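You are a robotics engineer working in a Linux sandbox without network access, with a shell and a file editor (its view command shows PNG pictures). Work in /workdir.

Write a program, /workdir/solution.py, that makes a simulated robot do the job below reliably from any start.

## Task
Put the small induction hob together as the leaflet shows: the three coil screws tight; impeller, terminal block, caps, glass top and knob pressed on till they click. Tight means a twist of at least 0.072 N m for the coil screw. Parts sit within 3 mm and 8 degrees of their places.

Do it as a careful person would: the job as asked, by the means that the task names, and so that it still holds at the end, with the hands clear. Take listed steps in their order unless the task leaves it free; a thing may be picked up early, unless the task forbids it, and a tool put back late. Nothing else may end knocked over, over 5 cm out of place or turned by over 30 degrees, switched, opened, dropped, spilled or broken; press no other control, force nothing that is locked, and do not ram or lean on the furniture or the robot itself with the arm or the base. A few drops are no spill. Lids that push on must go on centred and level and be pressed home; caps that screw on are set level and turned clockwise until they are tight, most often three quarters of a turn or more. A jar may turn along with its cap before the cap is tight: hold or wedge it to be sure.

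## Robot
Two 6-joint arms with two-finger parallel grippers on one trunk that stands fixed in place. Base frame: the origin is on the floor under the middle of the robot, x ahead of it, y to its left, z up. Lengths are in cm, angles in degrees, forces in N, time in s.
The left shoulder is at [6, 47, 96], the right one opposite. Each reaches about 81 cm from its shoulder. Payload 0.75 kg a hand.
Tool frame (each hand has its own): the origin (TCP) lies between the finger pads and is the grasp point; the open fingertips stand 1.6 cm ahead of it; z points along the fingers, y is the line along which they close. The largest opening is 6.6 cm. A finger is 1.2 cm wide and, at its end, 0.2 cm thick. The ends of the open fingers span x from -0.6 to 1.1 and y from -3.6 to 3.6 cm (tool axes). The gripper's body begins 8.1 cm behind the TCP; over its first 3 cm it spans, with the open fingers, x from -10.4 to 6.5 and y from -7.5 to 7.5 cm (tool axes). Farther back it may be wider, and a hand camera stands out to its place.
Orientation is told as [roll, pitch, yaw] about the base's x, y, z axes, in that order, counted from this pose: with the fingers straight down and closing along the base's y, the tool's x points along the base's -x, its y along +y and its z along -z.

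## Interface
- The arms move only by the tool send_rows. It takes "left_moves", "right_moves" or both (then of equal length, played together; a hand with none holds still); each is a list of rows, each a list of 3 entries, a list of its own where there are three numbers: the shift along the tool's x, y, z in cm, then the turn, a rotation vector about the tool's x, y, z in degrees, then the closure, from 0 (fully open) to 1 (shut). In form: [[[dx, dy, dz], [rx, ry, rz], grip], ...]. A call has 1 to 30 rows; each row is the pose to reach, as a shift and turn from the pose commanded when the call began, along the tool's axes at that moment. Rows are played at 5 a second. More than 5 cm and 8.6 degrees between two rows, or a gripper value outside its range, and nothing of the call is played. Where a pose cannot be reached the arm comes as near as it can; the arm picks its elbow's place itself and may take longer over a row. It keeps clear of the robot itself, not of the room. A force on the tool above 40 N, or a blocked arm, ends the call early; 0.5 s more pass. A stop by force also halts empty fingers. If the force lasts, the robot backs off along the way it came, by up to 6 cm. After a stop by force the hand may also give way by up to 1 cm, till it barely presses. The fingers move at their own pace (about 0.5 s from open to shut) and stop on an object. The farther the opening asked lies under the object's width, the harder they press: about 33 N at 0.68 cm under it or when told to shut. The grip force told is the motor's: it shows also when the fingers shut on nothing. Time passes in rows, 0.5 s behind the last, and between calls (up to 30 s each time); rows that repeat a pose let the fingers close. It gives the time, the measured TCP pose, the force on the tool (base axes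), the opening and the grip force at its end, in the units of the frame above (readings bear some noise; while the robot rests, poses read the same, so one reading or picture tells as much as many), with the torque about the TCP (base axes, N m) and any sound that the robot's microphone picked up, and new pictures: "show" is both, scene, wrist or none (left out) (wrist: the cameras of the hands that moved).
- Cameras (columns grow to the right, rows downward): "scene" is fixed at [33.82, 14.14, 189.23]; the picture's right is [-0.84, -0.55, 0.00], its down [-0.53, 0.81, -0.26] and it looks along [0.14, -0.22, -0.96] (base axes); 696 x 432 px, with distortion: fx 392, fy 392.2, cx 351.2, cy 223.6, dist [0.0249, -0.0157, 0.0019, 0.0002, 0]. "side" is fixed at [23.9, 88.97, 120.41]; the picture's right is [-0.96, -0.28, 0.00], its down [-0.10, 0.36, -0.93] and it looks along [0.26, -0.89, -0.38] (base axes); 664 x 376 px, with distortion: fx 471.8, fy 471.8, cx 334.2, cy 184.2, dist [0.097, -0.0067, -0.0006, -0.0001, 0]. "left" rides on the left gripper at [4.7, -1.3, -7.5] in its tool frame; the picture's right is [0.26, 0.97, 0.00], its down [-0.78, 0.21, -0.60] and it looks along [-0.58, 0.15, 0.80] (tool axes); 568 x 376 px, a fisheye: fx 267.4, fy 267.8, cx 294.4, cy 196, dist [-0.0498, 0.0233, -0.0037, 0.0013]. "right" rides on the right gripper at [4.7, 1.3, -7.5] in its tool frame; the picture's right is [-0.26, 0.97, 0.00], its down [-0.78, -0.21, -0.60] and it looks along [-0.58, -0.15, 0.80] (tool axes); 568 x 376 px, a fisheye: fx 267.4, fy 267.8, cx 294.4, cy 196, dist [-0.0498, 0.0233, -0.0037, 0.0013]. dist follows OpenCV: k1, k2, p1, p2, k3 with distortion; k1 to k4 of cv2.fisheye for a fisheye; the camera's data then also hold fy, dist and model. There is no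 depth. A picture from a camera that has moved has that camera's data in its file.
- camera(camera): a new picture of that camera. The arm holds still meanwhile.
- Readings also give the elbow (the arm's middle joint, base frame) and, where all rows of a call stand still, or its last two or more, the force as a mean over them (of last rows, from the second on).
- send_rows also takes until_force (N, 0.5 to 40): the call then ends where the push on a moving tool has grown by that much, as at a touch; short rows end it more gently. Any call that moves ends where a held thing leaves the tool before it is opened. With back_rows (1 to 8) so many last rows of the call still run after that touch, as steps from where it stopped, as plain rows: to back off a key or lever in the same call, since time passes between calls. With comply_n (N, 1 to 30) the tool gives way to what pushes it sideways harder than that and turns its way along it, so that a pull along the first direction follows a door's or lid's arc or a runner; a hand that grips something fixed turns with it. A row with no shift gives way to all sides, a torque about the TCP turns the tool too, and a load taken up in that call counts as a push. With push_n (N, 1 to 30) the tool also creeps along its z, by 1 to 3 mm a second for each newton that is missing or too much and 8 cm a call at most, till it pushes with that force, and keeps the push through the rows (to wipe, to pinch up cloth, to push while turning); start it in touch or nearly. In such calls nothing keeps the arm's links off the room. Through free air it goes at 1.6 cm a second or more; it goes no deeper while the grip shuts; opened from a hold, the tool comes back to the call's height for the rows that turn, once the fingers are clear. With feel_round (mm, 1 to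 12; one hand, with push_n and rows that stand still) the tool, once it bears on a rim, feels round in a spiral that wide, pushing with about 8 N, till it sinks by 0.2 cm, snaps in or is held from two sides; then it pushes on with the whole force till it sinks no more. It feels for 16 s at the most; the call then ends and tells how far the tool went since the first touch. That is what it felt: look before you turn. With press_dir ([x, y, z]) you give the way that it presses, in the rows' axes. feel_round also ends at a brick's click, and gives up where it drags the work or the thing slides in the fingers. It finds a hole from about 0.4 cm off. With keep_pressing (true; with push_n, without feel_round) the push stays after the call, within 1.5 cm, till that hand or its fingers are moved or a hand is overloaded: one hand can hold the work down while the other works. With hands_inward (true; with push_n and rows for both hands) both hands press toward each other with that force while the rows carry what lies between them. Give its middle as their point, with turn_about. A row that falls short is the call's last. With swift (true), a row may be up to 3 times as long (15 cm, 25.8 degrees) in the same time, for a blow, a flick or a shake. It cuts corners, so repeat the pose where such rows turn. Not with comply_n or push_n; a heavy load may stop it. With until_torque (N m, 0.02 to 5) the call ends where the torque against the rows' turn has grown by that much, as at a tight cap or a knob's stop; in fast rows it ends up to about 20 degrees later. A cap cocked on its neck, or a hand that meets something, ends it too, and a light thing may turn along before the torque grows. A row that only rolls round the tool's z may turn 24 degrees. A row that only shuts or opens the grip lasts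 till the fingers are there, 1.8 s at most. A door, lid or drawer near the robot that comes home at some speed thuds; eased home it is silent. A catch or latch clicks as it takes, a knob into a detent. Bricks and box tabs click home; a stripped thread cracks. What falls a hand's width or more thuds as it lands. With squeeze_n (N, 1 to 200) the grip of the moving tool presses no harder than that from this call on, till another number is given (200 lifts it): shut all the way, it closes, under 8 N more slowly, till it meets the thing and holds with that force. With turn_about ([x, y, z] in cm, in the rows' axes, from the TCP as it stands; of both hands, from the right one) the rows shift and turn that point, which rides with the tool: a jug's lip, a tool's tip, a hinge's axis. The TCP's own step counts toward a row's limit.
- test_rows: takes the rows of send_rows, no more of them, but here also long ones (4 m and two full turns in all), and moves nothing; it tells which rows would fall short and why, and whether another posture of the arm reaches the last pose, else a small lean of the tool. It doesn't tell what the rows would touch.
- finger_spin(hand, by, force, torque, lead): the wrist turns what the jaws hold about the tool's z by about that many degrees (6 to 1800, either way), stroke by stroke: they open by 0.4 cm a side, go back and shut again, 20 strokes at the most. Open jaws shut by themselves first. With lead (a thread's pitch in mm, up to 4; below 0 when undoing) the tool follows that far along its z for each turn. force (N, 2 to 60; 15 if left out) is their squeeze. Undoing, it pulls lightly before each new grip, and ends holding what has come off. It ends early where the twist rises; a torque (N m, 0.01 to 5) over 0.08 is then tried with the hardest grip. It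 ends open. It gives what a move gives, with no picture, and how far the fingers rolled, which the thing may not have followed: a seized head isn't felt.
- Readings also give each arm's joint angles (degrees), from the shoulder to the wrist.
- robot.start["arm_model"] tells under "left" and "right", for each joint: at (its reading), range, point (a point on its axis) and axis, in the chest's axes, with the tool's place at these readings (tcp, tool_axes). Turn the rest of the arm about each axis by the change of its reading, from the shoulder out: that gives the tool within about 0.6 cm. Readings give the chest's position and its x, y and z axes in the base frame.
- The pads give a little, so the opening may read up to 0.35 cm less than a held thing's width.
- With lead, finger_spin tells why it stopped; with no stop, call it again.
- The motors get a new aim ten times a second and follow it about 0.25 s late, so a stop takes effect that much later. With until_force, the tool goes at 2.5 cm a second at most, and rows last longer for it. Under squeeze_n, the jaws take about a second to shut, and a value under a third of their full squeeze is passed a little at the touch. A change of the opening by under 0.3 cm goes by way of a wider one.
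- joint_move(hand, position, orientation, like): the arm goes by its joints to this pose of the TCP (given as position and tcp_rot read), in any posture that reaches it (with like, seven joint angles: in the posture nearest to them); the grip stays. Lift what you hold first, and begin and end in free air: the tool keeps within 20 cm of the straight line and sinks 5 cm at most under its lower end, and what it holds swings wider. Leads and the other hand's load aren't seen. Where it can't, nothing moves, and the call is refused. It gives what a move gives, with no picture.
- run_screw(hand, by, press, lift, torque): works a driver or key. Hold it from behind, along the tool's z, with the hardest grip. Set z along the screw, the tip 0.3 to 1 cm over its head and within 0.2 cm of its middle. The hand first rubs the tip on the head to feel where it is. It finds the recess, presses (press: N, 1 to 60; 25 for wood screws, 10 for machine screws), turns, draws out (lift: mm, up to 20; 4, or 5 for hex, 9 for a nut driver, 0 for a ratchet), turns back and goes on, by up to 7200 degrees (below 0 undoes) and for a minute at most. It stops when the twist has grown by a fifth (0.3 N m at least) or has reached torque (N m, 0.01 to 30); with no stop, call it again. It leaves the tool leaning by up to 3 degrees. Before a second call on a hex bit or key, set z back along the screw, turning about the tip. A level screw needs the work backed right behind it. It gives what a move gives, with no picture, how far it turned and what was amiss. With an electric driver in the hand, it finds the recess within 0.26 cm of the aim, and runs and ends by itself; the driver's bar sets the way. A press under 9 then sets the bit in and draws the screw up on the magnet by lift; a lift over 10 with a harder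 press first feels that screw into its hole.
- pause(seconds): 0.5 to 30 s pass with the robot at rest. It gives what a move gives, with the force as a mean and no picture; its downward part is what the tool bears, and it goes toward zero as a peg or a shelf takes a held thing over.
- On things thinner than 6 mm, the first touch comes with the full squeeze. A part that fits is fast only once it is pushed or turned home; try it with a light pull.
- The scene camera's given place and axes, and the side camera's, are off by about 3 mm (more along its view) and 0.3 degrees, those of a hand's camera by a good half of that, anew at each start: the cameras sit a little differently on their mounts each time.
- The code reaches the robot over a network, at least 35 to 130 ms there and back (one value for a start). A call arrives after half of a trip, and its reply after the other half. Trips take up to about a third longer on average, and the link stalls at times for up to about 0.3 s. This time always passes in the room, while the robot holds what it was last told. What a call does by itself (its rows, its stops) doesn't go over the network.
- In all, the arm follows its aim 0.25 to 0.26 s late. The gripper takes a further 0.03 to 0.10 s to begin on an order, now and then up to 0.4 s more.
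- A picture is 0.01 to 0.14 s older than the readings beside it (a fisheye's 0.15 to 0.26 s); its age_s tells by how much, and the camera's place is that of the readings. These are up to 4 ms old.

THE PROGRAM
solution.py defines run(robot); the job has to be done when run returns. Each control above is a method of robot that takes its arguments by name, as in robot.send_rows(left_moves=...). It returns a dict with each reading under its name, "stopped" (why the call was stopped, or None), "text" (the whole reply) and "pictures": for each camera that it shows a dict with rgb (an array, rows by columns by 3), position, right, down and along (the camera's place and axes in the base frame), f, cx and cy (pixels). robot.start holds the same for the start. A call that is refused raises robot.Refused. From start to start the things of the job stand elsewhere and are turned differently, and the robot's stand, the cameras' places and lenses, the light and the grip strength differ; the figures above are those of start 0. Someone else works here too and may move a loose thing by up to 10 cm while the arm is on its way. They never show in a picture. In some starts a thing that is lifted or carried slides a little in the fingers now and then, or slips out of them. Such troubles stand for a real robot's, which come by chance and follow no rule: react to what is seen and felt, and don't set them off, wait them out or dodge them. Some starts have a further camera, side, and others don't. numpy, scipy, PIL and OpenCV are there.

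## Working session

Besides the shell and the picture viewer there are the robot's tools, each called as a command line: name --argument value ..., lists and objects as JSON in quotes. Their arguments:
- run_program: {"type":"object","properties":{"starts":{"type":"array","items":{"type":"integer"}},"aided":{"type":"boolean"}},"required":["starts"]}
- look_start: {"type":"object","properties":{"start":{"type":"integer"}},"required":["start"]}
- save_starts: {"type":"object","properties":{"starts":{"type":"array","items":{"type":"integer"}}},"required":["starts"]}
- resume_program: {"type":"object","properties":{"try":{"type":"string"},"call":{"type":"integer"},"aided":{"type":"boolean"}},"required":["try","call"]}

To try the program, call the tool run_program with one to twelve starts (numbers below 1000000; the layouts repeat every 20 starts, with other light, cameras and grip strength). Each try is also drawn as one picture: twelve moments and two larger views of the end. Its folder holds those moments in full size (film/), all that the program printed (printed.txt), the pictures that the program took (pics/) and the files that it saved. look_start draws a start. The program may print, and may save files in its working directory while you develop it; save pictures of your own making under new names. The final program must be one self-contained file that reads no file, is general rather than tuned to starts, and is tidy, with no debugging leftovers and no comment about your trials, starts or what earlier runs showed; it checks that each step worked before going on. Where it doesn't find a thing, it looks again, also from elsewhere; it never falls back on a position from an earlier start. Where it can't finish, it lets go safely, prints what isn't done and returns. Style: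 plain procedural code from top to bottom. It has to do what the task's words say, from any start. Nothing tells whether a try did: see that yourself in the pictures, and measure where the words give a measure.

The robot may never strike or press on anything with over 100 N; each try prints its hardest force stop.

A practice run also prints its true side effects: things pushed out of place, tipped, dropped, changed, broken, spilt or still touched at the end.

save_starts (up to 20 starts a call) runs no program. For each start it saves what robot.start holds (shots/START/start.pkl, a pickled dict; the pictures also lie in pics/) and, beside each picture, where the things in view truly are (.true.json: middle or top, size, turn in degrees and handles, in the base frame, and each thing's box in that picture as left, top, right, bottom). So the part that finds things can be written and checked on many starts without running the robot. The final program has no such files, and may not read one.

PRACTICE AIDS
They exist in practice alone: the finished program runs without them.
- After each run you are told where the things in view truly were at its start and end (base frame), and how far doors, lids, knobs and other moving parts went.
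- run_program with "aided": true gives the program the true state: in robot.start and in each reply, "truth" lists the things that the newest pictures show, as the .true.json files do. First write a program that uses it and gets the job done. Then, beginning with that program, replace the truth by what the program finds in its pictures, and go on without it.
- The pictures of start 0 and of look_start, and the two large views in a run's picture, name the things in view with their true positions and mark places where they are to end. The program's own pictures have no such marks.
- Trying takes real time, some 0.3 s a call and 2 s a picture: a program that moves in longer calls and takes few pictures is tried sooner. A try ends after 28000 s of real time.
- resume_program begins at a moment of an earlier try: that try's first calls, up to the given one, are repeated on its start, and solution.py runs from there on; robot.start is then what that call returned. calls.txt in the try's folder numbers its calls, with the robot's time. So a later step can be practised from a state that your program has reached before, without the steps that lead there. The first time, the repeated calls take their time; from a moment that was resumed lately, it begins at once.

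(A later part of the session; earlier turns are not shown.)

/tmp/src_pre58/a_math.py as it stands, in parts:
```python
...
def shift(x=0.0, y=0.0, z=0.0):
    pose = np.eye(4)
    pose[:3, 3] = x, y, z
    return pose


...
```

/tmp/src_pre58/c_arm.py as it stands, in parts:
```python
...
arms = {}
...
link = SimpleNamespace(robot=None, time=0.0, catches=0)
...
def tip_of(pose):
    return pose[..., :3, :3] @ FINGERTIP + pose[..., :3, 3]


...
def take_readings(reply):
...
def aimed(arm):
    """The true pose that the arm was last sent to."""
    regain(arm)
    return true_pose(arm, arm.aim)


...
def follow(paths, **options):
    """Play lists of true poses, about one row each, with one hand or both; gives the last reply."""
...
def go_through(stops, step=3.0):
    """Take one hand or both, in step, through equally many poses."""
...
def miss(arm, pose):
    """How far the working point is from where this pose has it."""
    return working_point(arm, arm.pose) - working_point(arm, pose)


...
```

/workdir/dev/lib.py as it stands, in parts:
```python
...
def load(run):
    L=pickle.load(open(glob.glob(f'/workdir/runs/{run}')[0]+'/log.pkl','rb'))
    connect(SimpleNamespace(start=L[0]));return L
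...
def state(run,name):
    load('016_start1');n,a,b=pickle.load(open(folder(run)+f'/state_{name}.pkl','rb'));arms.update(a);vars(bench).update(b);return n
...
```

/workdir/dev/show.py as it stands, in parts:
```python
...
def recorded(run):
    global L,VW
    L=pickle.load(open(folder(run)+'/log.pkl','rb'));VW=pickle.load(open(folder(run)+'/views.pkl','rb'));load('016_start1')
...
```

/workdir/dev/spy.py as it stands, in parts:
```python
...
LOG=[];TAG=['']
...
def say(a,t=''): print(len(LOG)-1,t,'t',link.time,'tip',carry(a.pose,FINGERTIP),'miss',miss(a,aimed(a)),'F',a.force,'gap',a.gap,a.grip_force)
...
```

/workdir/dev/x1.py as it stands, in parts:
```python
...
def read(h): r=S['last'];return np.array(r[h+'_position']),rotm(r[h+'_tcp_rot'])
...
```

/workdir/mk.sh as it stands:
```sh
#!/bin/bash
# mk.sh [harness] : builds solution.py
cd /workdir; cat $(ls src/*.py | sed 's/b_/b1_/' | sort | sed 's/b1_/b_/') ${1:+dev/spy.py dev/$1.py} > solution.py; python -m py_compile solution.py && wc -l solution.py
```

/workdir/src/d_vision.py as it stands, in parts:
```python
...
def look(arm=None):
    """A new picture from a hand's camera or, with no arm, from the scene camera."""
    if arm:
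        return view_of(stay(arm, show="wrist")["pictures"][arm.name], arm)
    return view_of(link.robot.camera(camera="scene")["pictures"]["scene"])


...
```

```bash
cd /workdir && cat dev/x8.py | head -20; cat > dev/x11.py <<'E'
RESUME='/workdir/runs/059_start43/state_before.pkl'
def main():
    d=pickle.load(open('/workdir/runs/059_start43/log.pkl','rb'))[1645]
    for h,a in arms.items():
        a.command=d['cmd'][h];a.aim=d['aim'][h];a.grip=1.0;a.load=np.array([0,0,3.]);say(a)
    P={h:a.pose for h,a in arms.items()}
    for z in (1,2,3,4,5,6):
        follow({h:[shift(z=z)@P[h]] for h in arms})
        for a in arms.values(): say(a,z);print('   ',a.q-a.aim,LOG[-1][a.name+'_wrist_torque'])
        if max(-miss(a,aimed(a))[2] for a in arms.values())>2: break
    look()
    for a in arms.values(): look(a)
    link.robot.camera(camera='side')
E
./mk.sh x11
```

```text
STATES={'/workdir/runs/048_start15/state_t18.pkl':(18,18),'/workdir/runs/053_start15/state_hover.pkl':(25,28)}
RESUME=list(STATES)
def main():
    job=STATES[which(link.robot)]
    if job[0]==25:
        holds=bench.holds;seat=on_board(bench.base.pose)@GLASS_SEAT;hands=list(arms.values())
        for k in range(3):
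            for height in (4.5,3.6):
                go_through({hand: [shift(z=height) @ seat @ hold] for hand, hold in holds.items()}, 0.5)
                for arm in hands: learn_lead(arm)
            let_glass_down(holds,seat,np.arange(3.3,1.7,-.25))
        set_glass_on(holds)
        let_go(hands, 6.3)
        build_in(bench.glass, GLASS_SEAT[:3, 3], "click")
    for i,t in enumerate(list_tasks()):
        if job[0]<=i<=job[1]:
            t[1](*t[2:]);keep(f't{i+1}')
    a=arms['left'];roll(a,-150-a.q[5]);roll(a,300,15.5,(.3,0,7.5),.3,until_torque=.06,swift=True);note('roll',a.q);roll(a,-300);note('roll',a.q)
2296 solution.py
```

resume_program --try "059_start43" --call 1645 --aided true

```text
start 43: the program ran to its end; ended at 2432 s after 10 calls; force stops 0; side effects: hob top is still touched; picture: runs/061_start43/film.png
truly, at the start (base frame, cm): cooling fan frame middle [69.8, -41.5, 76.0], turned -90.0 degrees; green power module middle [49.8, -23.5, 77.1], turned -90.0 degrees; key and display strip middle [39.8, -1.5, 78.1], turned -90.0 degrees; touch key spring middle [52.8, -34.5, 76.0], turned -90.0 degrees; touch key spring middle [52.8, -39.0, 76.0], turned -90.0 degrees; air baffle middle [46.8, -41.5, 76.3], turned -90.0 degrees; induction coil middle [65.4, -25.5, 76.8], turned -90.0 degrees; sensor holder middle [52.8, -43.5, 75.9], turned -90.0 degrees; heat sensor middle [40.8, -32.5, 76.0], turned -90.0 degrees; fan impeller middle [60.3, -41.5, 75.9], turned -90.0 degrees; red retaining cap middle [39.8, 15.0, 75.8], turned -90.0 degrees; red retaining cap middle [39.8, 19.4, 75.8], turned -90.0 degrees; red retaining cap middle [39.8, 23.8, 75.8], turned -90.0 degrees; red retaining cap middle [39.8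, 28.2, 75.8], turned -90.0 degrees; mains terminal block middle [46.8, -34.0, 76.0], turned -90.0 degrees; coil screw middle [40.8, -17.5, 75.8], turned -90.0 degrees
truly, at the end (base frame, cm): cooling fan frame middle [66.3, -11.3, 77.2], turned -89.0 degrees; green power module middle [62.1, -0.1, 77.6], turned -89.0 degrees; key and display strip middle [45.2, -4.2, 81.1], turned -89.0 degrees; air baffle middle [59.6, -11.4, 77.5], turned -89.0 degrees; induction coil middle [60.5, -4.0, 79.4], turned -89.0 degrees; heat sensor middle [59.5, -3.9, 80.6], turned -178.0 degrees; fan impeller middle [66.3, -11.3, 77.9], turned 45.0 degrees; red retaining cap middle [45.0, 3.5, 80.0], turned -72.0 degrees; red retaining cap middle [45.3, -11.9, 80.0], turned -148.0 degrees; red retaining cap middle [59.2, 5.5, 77.5], turned -165.0 degrees; mains terminal block middle [69.1, 3.1, 77.3], turned -89.0 degrees; coil screw middle [55.4, 2.9, 78.9], turned -41.0 degrees; glass hob top middle [45.6, 27.7, 82.6], turned -121.0 degrees; power knob middle [40.8, -39.0, 76.0], turned -90.0 degrees; stubby screwdriver middle [40.0, 51.2, 75.6], turned -90.0 degrees; hob job board middle [55.9, -1.5, 75.1], turned -90.0 degrees
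0  t 2424.6 tip [53.   38.4  76.41] miss [0.04 0.05 0.04] F [0.48 0.86 3.18] gap 4.98 23.3
0  t 2424.6 tip [39.93 16.67 76.17] miss [ 0.09  0.08 -0.23] F [-3.81 -6.95  2.85] gap 4.97 22.9
1 1 t 2425.4 tip [53.17 38.72 77.55] miss [0.17 0.32 0.14] F [ 8.5  2.  -6.1] gap 4.98 23.5
    [ 0.48 -0.19  0.09 -0.25 -0.18  0.2 ] [0.02, -0.1, -0.03]
1 1 t 2425.4 tip [40.3  16.91 77.31] miss [0.37 0.23 0.14] F [-2.2 -2.5 -5.9] gap 4.98 23.3
    [-0.23  1.27 -2.83  0.45  1.48 -1.12] [-0.04, -0.07, 0.11]
2 2 t 2426.2 tip [53.09 38.52 78.4 ] miss [ 0.09  0.12 -0.01] F [ 9.8  0.3 -8.9] gap 4.98 22.9
    [ 0.23 -0.01  0.07 -0.22 -0.19  0.05] [0.17, -0.42, 0.09]
2 2 t 2426.2 tip [40.16 16.73 78.13] miss [ 0.23  0.06 -0.04] F [ 6.6 13.9 -6.2] gap 4.98 23.0
    [-0.22  0.57 -1.04  0.48  0.37 -0.94] [0.16, -0.06, 0.09]
3 3 t 2427.3 tip [52.98 38.57 79.45] miss [-0.02  0.17  0.03] F [ 6.5  0.8 -7.9] gap 4.98 23.2
    [ 0.29 -0.16  0.32 -0.2  -0.13  0.1 ] [0.1, -0.46, 0.21]
3 3 t 2427.3 tip [40.07 16.75 79.  ] miss [ 0.14  0.08 -0.17] F [ 5.  11.6 -6.3] gap 4.98 23.2
    [-0.14  0.59 -0.81  0.4   0.11 -0.7 ] [0.3, -0.07, 0.11]
4 4 t 2428.1 tip [53.06 38.61 80.59] miss [0.06 0.21 0.18] F [ 1.6  0.2 -6.9] gap 4.98 23.1
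    [ 0.3  -0.23  0.1  -0.12  0.01 -0.11] [-0.09, -0.06, 0.08]
4 4 t 2428.1 tip [40.14 16.79 80.  ] miss [ 0.21  0.12 -0.17] F [ 1.1  1.8 -7.1] gap 4.98 22.7
    [-0.19  0.84 -1.31  0.5   0.36 -0.88] [0.16, -0.2, 0.03]
5 5 t 2428.9 tip [53.07 38.61 81.66] miss [0.07 0.21 0.25] F [ 0.3 -0.3 -7.2] gap 4.98 23.0
    [ 0.31 -0.33  0.14 -0.14  0.01 -0.12] [-0.08, -0.12, 0.1]
5 5 t 2428.9 tip [40.18 16.8  81.08] miss [ 0.26  0.12 -0.09] F [ 0.5  1.9 -8.2] gap 4.97 22.8
    [-0.21  0.87 -1.53  0.47  0.55 -0.85] [0.16, -0.11, -0.01]
6 6 t 2429.7 tip [53.15 38.62 82.6 ] miss [0.15 0.22 0.19] F [ 3.5  0.6 -6.7] gap 4.98 23.1
    [ 0.26 -0.08 -0.28 -0.01  0.13 -0.15] [0.08, -0.16, 0.05]
6 6 t 2429.7 tip [40.22 16.81 82.02] miss [ 0.29  0.13 -0.15] F [ 4.2  7.6 -7.8] gap 4.97 22.4
    [-0.22  1.01 -1.69  0.42  0.57 -0.79] [0.1, -0.12, 0.0]
```

```bash
cd /workdir; cat > /tmp/t.py <<'E'
exec(open('/workdir/dev/show.py').read())
recorded('059:43');state('059:43','before')
d=L[1645];take_readings(d)
for h,a in arms.items():
    a.command=d['cmd'][h];a.aim=d['aim'][h];a.grip=1.0;a.load=np.array([0,0,3.])
class R:
    def send_rows(s,**kw):
        for l,r in zip(kw['left_moves'],kw['right_moves']): print(l,r)
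        return d
link.robot=R()
P={h:a.pose for h,a in arms.items()}
go_through({h:[shift(z=10)@P[h]] for h in arms},1)
E
python3 /tmp/t.py
```

```text
[[-1.54, 0.6, -1.94], [-1.24, 0.4, 0.99], 1.0] [[-2.52, 0.25, -2.61], [-0.26, -1.75, -0.03], 1.0]
[[-2.16, 0.55, -2.69], [-1.15, 0.51, 1.0], 1.0] [[-3.48, 0.35, -3.56], [-0.36, -2.18, -0.05], 1.0]
[[-2.8, 0.5, -3.44], [-1.1, 0.59, 1.02], 1.0] [[-4.86, 0.49, -4.72], [-0.52, -3.16, -0.07], 1.0]
[[-3.46, 0.48, -4.19], [-1.09, 0.62, 1.03], 1.0] [[-5.45, 0.55, -5.53], [-0.57, -3.1, -0.11], 1.0]
[[-4.17, 0.8, -5.3], [-1.63, 1.05, 1.53], 1.0] [[-6.05, 0.62, -6.34], [-0.62, -3.05, -0.16], 1.0]
[[-4.88, 0.85, -6.11], [-1.8, 1.04, 1.62], 1.0] [[-6.64, 0.68, -7.15], [-0.67, -2.99, -0.2], 1.0]
[[-5.61, 0.87, -6.87], [-1.94, 0.89, 1.65], 1.0] [[-7.23, 0.74, -7.96], [-0.73, -2.94, -0.25], 1.0]
[[-6.32, 0.87, -7.61], [-2.04, 0.78, 1.69], 1.0] [[-7.82, 0.81, -8.77], [-0.78, -2.89, -0.3], 1.0]
[[-7.02, 0.86, -8.34], [-2.02, 0.76, 1.75], 1.0] [[-8.39, 0.87, -9.56], [-0.84, -2.83, -0.36], 1.0]
[[-7.71, 0.84, -9.05], [-2.01, 0.75, 1.81], 1.0] [[-8.64, 0.9, -9.9], [-0.86, -2.81, -0.38], 1.0]
[[-8.0, 0.83, -9.35], [-2.0, 0.74, 1.83], 1.0] [[-8.75, 0.91, -10.05], [-0.87, -2.8, -0.39], 1.0]
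[[-8.13, 0.83, -9.49], [-2.0, 0.74, 1.85], 1.0] [[-8.8, 0.91, -10.11], [-0.88, -2.8, -0.39], 1.0]
[[-8.19, 0.83, -9.55], [-2.0, 0.74, 1.85], 1.0] [[-8.8, 0.91, -10.11], [-0.88, -2.8, -0.39], 1.0]
```

```bash
cd /workdir && cat > dev/x11.py <<'E'
RESUME='/workdir/runs/059_start43/state_before.pkl'
def main():
    d=pickle.load(open('/workdir/runs/059_start43/log.pkl','rb'))[1645]
    for h,a in arms.items():
        a.command=d['cmd'][h];a.aim=d['aim'][h];a.grip=1.0;a.load=np.array([0,0,3.]);say(a)
    P={h:a.pose for h,a in arms.items()}
    try:
        for zs in ((1,2,3),(4,5,6),(7,),(8,),(9,),(10,),(10,10,10,10)):
            follow({h:[shift(z=z)@P[h] for z in zs] for h in arms})
            for a in arms.values(): say(a,zs);print('   ',a.q-a.aim,LOG[-1][a.name+'_wrist_torque'])
    except Setback as e:
        print(e)
        for a in arms.values(): print(tip_of(a.pose),a.force,a.gap)
    link.robot.camera(camera='side')
E
./mk.sh x11
```

```text
2297 solution.py
```

resume_program --try "059_start43" --call 1645 --aided true

```text
start 43: the program ran to its end; ended at 2432 s after 8 calls; force stops 0; side effects: hob top is still touched; picture: runs/062_start43/film.png
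truly, at the start (base frame, cm): cooling fan frame middle [69.8, -41.5, 76.0], turned -90.0 degrees; green power module middle [49.8, -23.5, 77.1], turned -90.0 degrees; key and display strip middle [39.8, -1.5, 78.1], turned -90.0 degrees; touch key spring middle [52.8, -34.5, 76.0], turned -90.0 degrees; touch key spring middle [52.8, -39.0, 76.0], turned -90.0 degrees; air baffle middle [46.8, -41.5, 76.3], turned -90.0 degrees; induction coil middle [65.4, -25.5, 76.8], turned -90.0 degrees; sensor holder middle [52.8, -43.5, 75.9], turned -90.0 degrees; heat sensor middle [40.8, -32.5, 76.0], turned -90.0 degrees; fan impeller middle [60.3, -41.5, 75.9], turned -90.0 degrees; red retaining cap middle [39.8, 15.0, 75.8], turned -90.0 degrees; red retaining cap middle [39.8, 19.4, 75.8], turned -90.0 degrees; red retaining cap middle [39.8, 23.8, 75.8], turned -90.0 degrees; red retaining cap middle [39.8, 28.2, 75.8], turned -90.0 degrees; mains terminal block middle [46.8, -34.0, 76.0], turned -90.0 degrees; coil screw middle [40.8, -17.5, 75.8], turned -90.0 degrees
truly, at the end (base frame, cm): cooling fan frame middle [66.3, -11.3, 77.2], turned -89.0 degrees; green power module middle [62.1, -0.1, 77.6], turned -89.0 degrees; key and display strip middle [45.2, -4.2, 81.1], turned -89.0 degrees; air baffle middle [59.6, -11.4, 77.5], turned -89.0 degrees; induction coil middle [60.5, -4.0, 79.4], turned -89.0 degrees; heat sensor middle [59.5, -3.9, 80.6], turned -178.0 degrees; fan impeller middle [66.3, -11.3, 77.9], turned 45.0 degrees; red retaining cap middle [45.0, 3.5, 80.0], turned -72.0 degrees; red retaining cap middle [45.3, -11.9, 80.0], turned -148.0 degrees; red retaining cap middle [59.2, 5.5, 77.5], turned -165.0 degrees; mains terminal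 block middle [69.1, 3.1, 77.3], turned -89.0 degrees; coil screw middle [55.4, 2.9, 78.9], turned -41.0 degrees; glass hob top middle [45.6, 27.7, 86.8], turned -121.0 degrees; power knob middle [40.8, -39.0, 76.0], turned -90.0 degrees; stubby screwdriver middle [40.0, 51.2, 75.6], turned -90.0 degrees; hob job board middle [55.9, -1.5, 75.1], turned -90.0 degrees
0  t 2424.6 tip [53.   38.4  76.41] miss [0.04 0.05 0.04] F [0.48 0.86 3.18] gap 4.98 23.3
0  t 2424.6 tip [39.93 16.67 76.17] miss [ 0.09  0.08 -0.23] F [-3.81 -6.95  2.85] gap 4.97 22.9
1 (1, 2, 3) t 2425.8 tip [53.   38.59 79.37] miss [ 0.    0.19 -0.05] F [ 6.9  0.5 -8.3] gap 4.98 23.5
    [ 0.31 -0.03  0.24 -0.19 -0.15  0.14] [0.08, -0.47, 0.22]
1 (1, 2, 3) t 2425.8 tip [40.08 16.78 79.06] miss [ 0.15  0.11 -0.11] F [ 5.9 13.3 -5.6] gap 4.98 23.3
    [-0.13  0.73 -1.26  0.43  0.52 -0.72] [0.25, -0.01, 0.12]
2 (4, 5, 6) t 2427.0 tip [53.08 38.65 82.53] miss [0.07 0.25 0.12] F [-0.1 -0.2 -7.8] gap 4.98 22.9
    [ 0.31 -0.34  0.32 -0.02 -0.32  0.02] [0.16, -0.32, 0.06]
2 (4, 5, 6) t 2427.0 tip [40.18 16.83 81.96] miss [ 0.25  0.16 -0.22] F [ 4.6  9.8 -7.4] gap 4.97 23.0
    [-0.2   0.89 -1.23  0.45  0.03 -0.89] [0.01, -0.09, 0.0]
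3 (7,) t 2427.9 tip [53.08 38.66 83.52] miss [0.08 0.26 0.11] F [ 3.3  0.2 -7. ] gap 4.98 23.2
    [ 0.33 -0.37  0.38 -0.03 -0.39  0.07] [0.21, -0.33, 0.14]
3 (7,) t 2427.9 tip [40.22 16.8  82.91] miss [ 0.3   0.13 -0.27] F [ 3.7  8.7 -7.9] gap 4.97 23.2
    [-0.23  0.9  -1.15  0.36 -0.05 -0.89] [0.02, 0.01, 0.02]
4 (8,) t 2428.8 tip [53.17 38.61 84.73] miss [0.17 0.21 0.31] F [-0.1  1.3 -7.3] gap 4.98 23.1
    [ 0.27 -0.25 -0.24 -0.07  0.12 -0.17] [0.26, -0.21, 0.03]
4 (8,) t 2428.8 tip [40.25 16.78 84.12] miss [ 0.32  0.1  -0.05] F [ 1.   3.1 -7. ] gap 4.97 23.7
    [-0.23  0.73 -1.2   0.22  0.18 -0.67] [-0.05, -0.03, 0.04]
5 (9,) t 2429.7 tip [53.09 38.56 85.72] miss [0.09 0.16 0.31] F [ 0.8  0.  -6.5] gap 4.98 23.1
    [ 0.21 -0.39  0.03 -0.05 -0.01 -0.12] [0.2, -0.24, 0.06]
5 (9,) t 2429.7 tip [40.16 16.72 85.11] miss [ 0.23  0.04 -0.06] F [ 2.6  5.3 -7.7] gap 4.97 23.2
    [-0.2   0.32 -0.38  0.28 -0.24 -0.66] [-0.04, -0.03, 0.03]
6 (10,) t 2430.4 tip [53.12 38.58 86.72] miss [0.12 0.18 0.31] F [ 1.6  0.9 -6.3] gap 4.98 22.8
    [ 0.28 -0.32 -0.03 -0.16  0.01  0.  ] [0.0, -0.18, 0.03]
6 (10,) t 2430.4 tip [40.18 16.77 86.13] miss [ 0.26  0.1  -0.05] F [-0.1  2.1 -7. ] gap 4.97 22.0
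    [-0.17  0.7  -1.2   0.17  0.31 -0.6 ] [0.16, -0.07, 0.01]
7 (10, 10, 10, 10) t 2431.9 tip [53.14 38.59 86.87] miss [0.14 0.19 0.45] F [ 0.78  0.38 -6.44] gap 4.98 23.1
    [ 0.27 -0.32 -0.34 -0.12  0.33 -0.18] [0.1, -0.15, 0.09]
7 (10, 10, 10, 10) t 2431.9 tip [40.18 16.73 86.25] miss [0.26 0.06 0.08] F [ 1.23  2.53 -7.05] gap 4.97 23.5
    [-0.19  0.38 -0.77  0.16  0.1  -0.61] [-0.09, 0.01, 0.02]
```

```bash
cd /workdir && cat > dev/x11.py <<'E'
RESUME='/workdir/runs/059_start43/state_before.pkl'
def main():
    d=pickle.load(open('/workdir/runs/059_start43/log.pkl','rb'))[1645]
    for h,a in arms.items():
        a.command=d['cmd'][h];a.aim=d['aim'][h];a.grip=1.0;a.load=np.array([0,0,3.]);say(a)
    P={h:a.pose for h,a in arms.items()}
    try:
        go_through({h:[shift(z=10)@P[h]] for h in arms},1)
        for a in arms.values(): say(a)
    except Setback as e:
        print(e)
        for a in arms.values(): print(tip_of(a.pose),a.force,a.gap)
    link.robot.camera(camera='side')
    for a in arms.values(): link.robot.camera(camera=a.name)
E
./mk.sh x11
```

```text
2297 solution.py
```

resume_program --try "059_start43" --call 1645 --aided true

```text
start 43: the program ran to its end; ended at 2427 s after 4 calls; force stops 1, the hardest at 40 N; side effects: hob top is still touched; picture: runs/063_start43/film.png
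truly, at the start (base frame, cm): cooling fan frame middle [69.8, -41.5, 76.0], turned -90.0 degrees; green power module middle [49.8, -23.5, 77.1], turned -90.0 degrees; key and display strip middle [39.8, -1.5, 78.1], turned -90.0 degrees; touch key spring middle [52.8, -34.5, 76.0], turned -90.0 degrees; touch key spring middle [52.8, -39.0, 76.0], turned -90.0 degrees; air baffle middle [46.8, -41.5, 76.3], turned -90.0 degrees; induction coil middle [65.4, -25.5, 76.8], turned -90.0 degrees; sensor holder middle [52.8, -43.5, 75.9], turned -90.0 degrees; heat sensor middle [40.8, -32.5, 76.0], turned -90.0 degrees; fan impeller middle [60.3, -41.5, 75.9], turned -90.0 degrees; red retaining cap middle [39.8, 15.0, 75.8], turned -90.0 degrees; red retaining cap middle [39.8, 19.4, 75.8], turned -90.0 degrees; red retaining cap middle [39.8, 23.8, 75.8], turned -90.0 degrees; red retaining cap middle [39.8, 28.2, 75.8], turned -90.0 degrees; mains terminal block middle [46.8, -34.0, 76.0], turned -90.0 degrees; coil screw middle [40.8, -17.5, 75.8], turned -90.0 degrees
truly, at the end (base frame, cm): cooling fan frame middle [66.3, -11.3, 77.2], turned -89.0 degrees; green power module middle [62.1, -0.1, 77.6], turned -89.0 degrees; key and display strip middle [45.2, -4.2, 81.1], turned -89.0 degrees; air baffle middle [59.6, -11.4, 77.5], turned -89.0 degrees; induction coil middle [60.5, -4.0, 79.4], turned -89.0 degrees; heat sensor middle [59.5, -3.9, 80.6], turned -178.0 degrees; fan impeller middle [66.3, -11.3, 77.9], turned 45.0 degrees; red retaining cap middle [45.0, 3.5, 80.0], turned -72.0 degrees; red retaining cap middle [45.3, -11.9, 80.0], turned -148.0 degrees; red retaining cap middle [59.2, 5.5, 77.5], turned -165.0 degrees; mains terminal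 block middle [69.1, 3.1, 77.3], turned -89.0 degrees; coil screw middle [55.4, 2.9, 78.9], turned -41.0 degrees; glass hob top middle [45.0, 26.8, 78.8], turned -122.0 degrees; power knob middle [40.8, -39.0, 76.0], turned -90.0 degrees; stubby screwdriver middle [40.0, 51.2, 75.6], turned -90.0 degrees; hob job board middle [55.9, -1.5, 75.1], turned -90.0 degrees
0  t 2424.6 tip [53.   38.4  76.41] miss [0.04 0.05 0.04] F [0.48 0.86 3.18] gap 4.98 23.3
0  t 2424.6 tip [39.93 16.67 76.17] miss [ 0.09  0.08 -0.23] F [-3.81 -6.95  2.85] gap 4.97 22.9
stopped in row 7 (right hand): the force on the tool passed its limit at 40 N (the readings are from after the stop); the commanded pose is now the measured one
[52.67 37.37 80.69] [-3.4 -0.6 -0.3] 4.99
[39.52 15.98 76.72] [ 0.1  1.8 -2.2] 4.99
```

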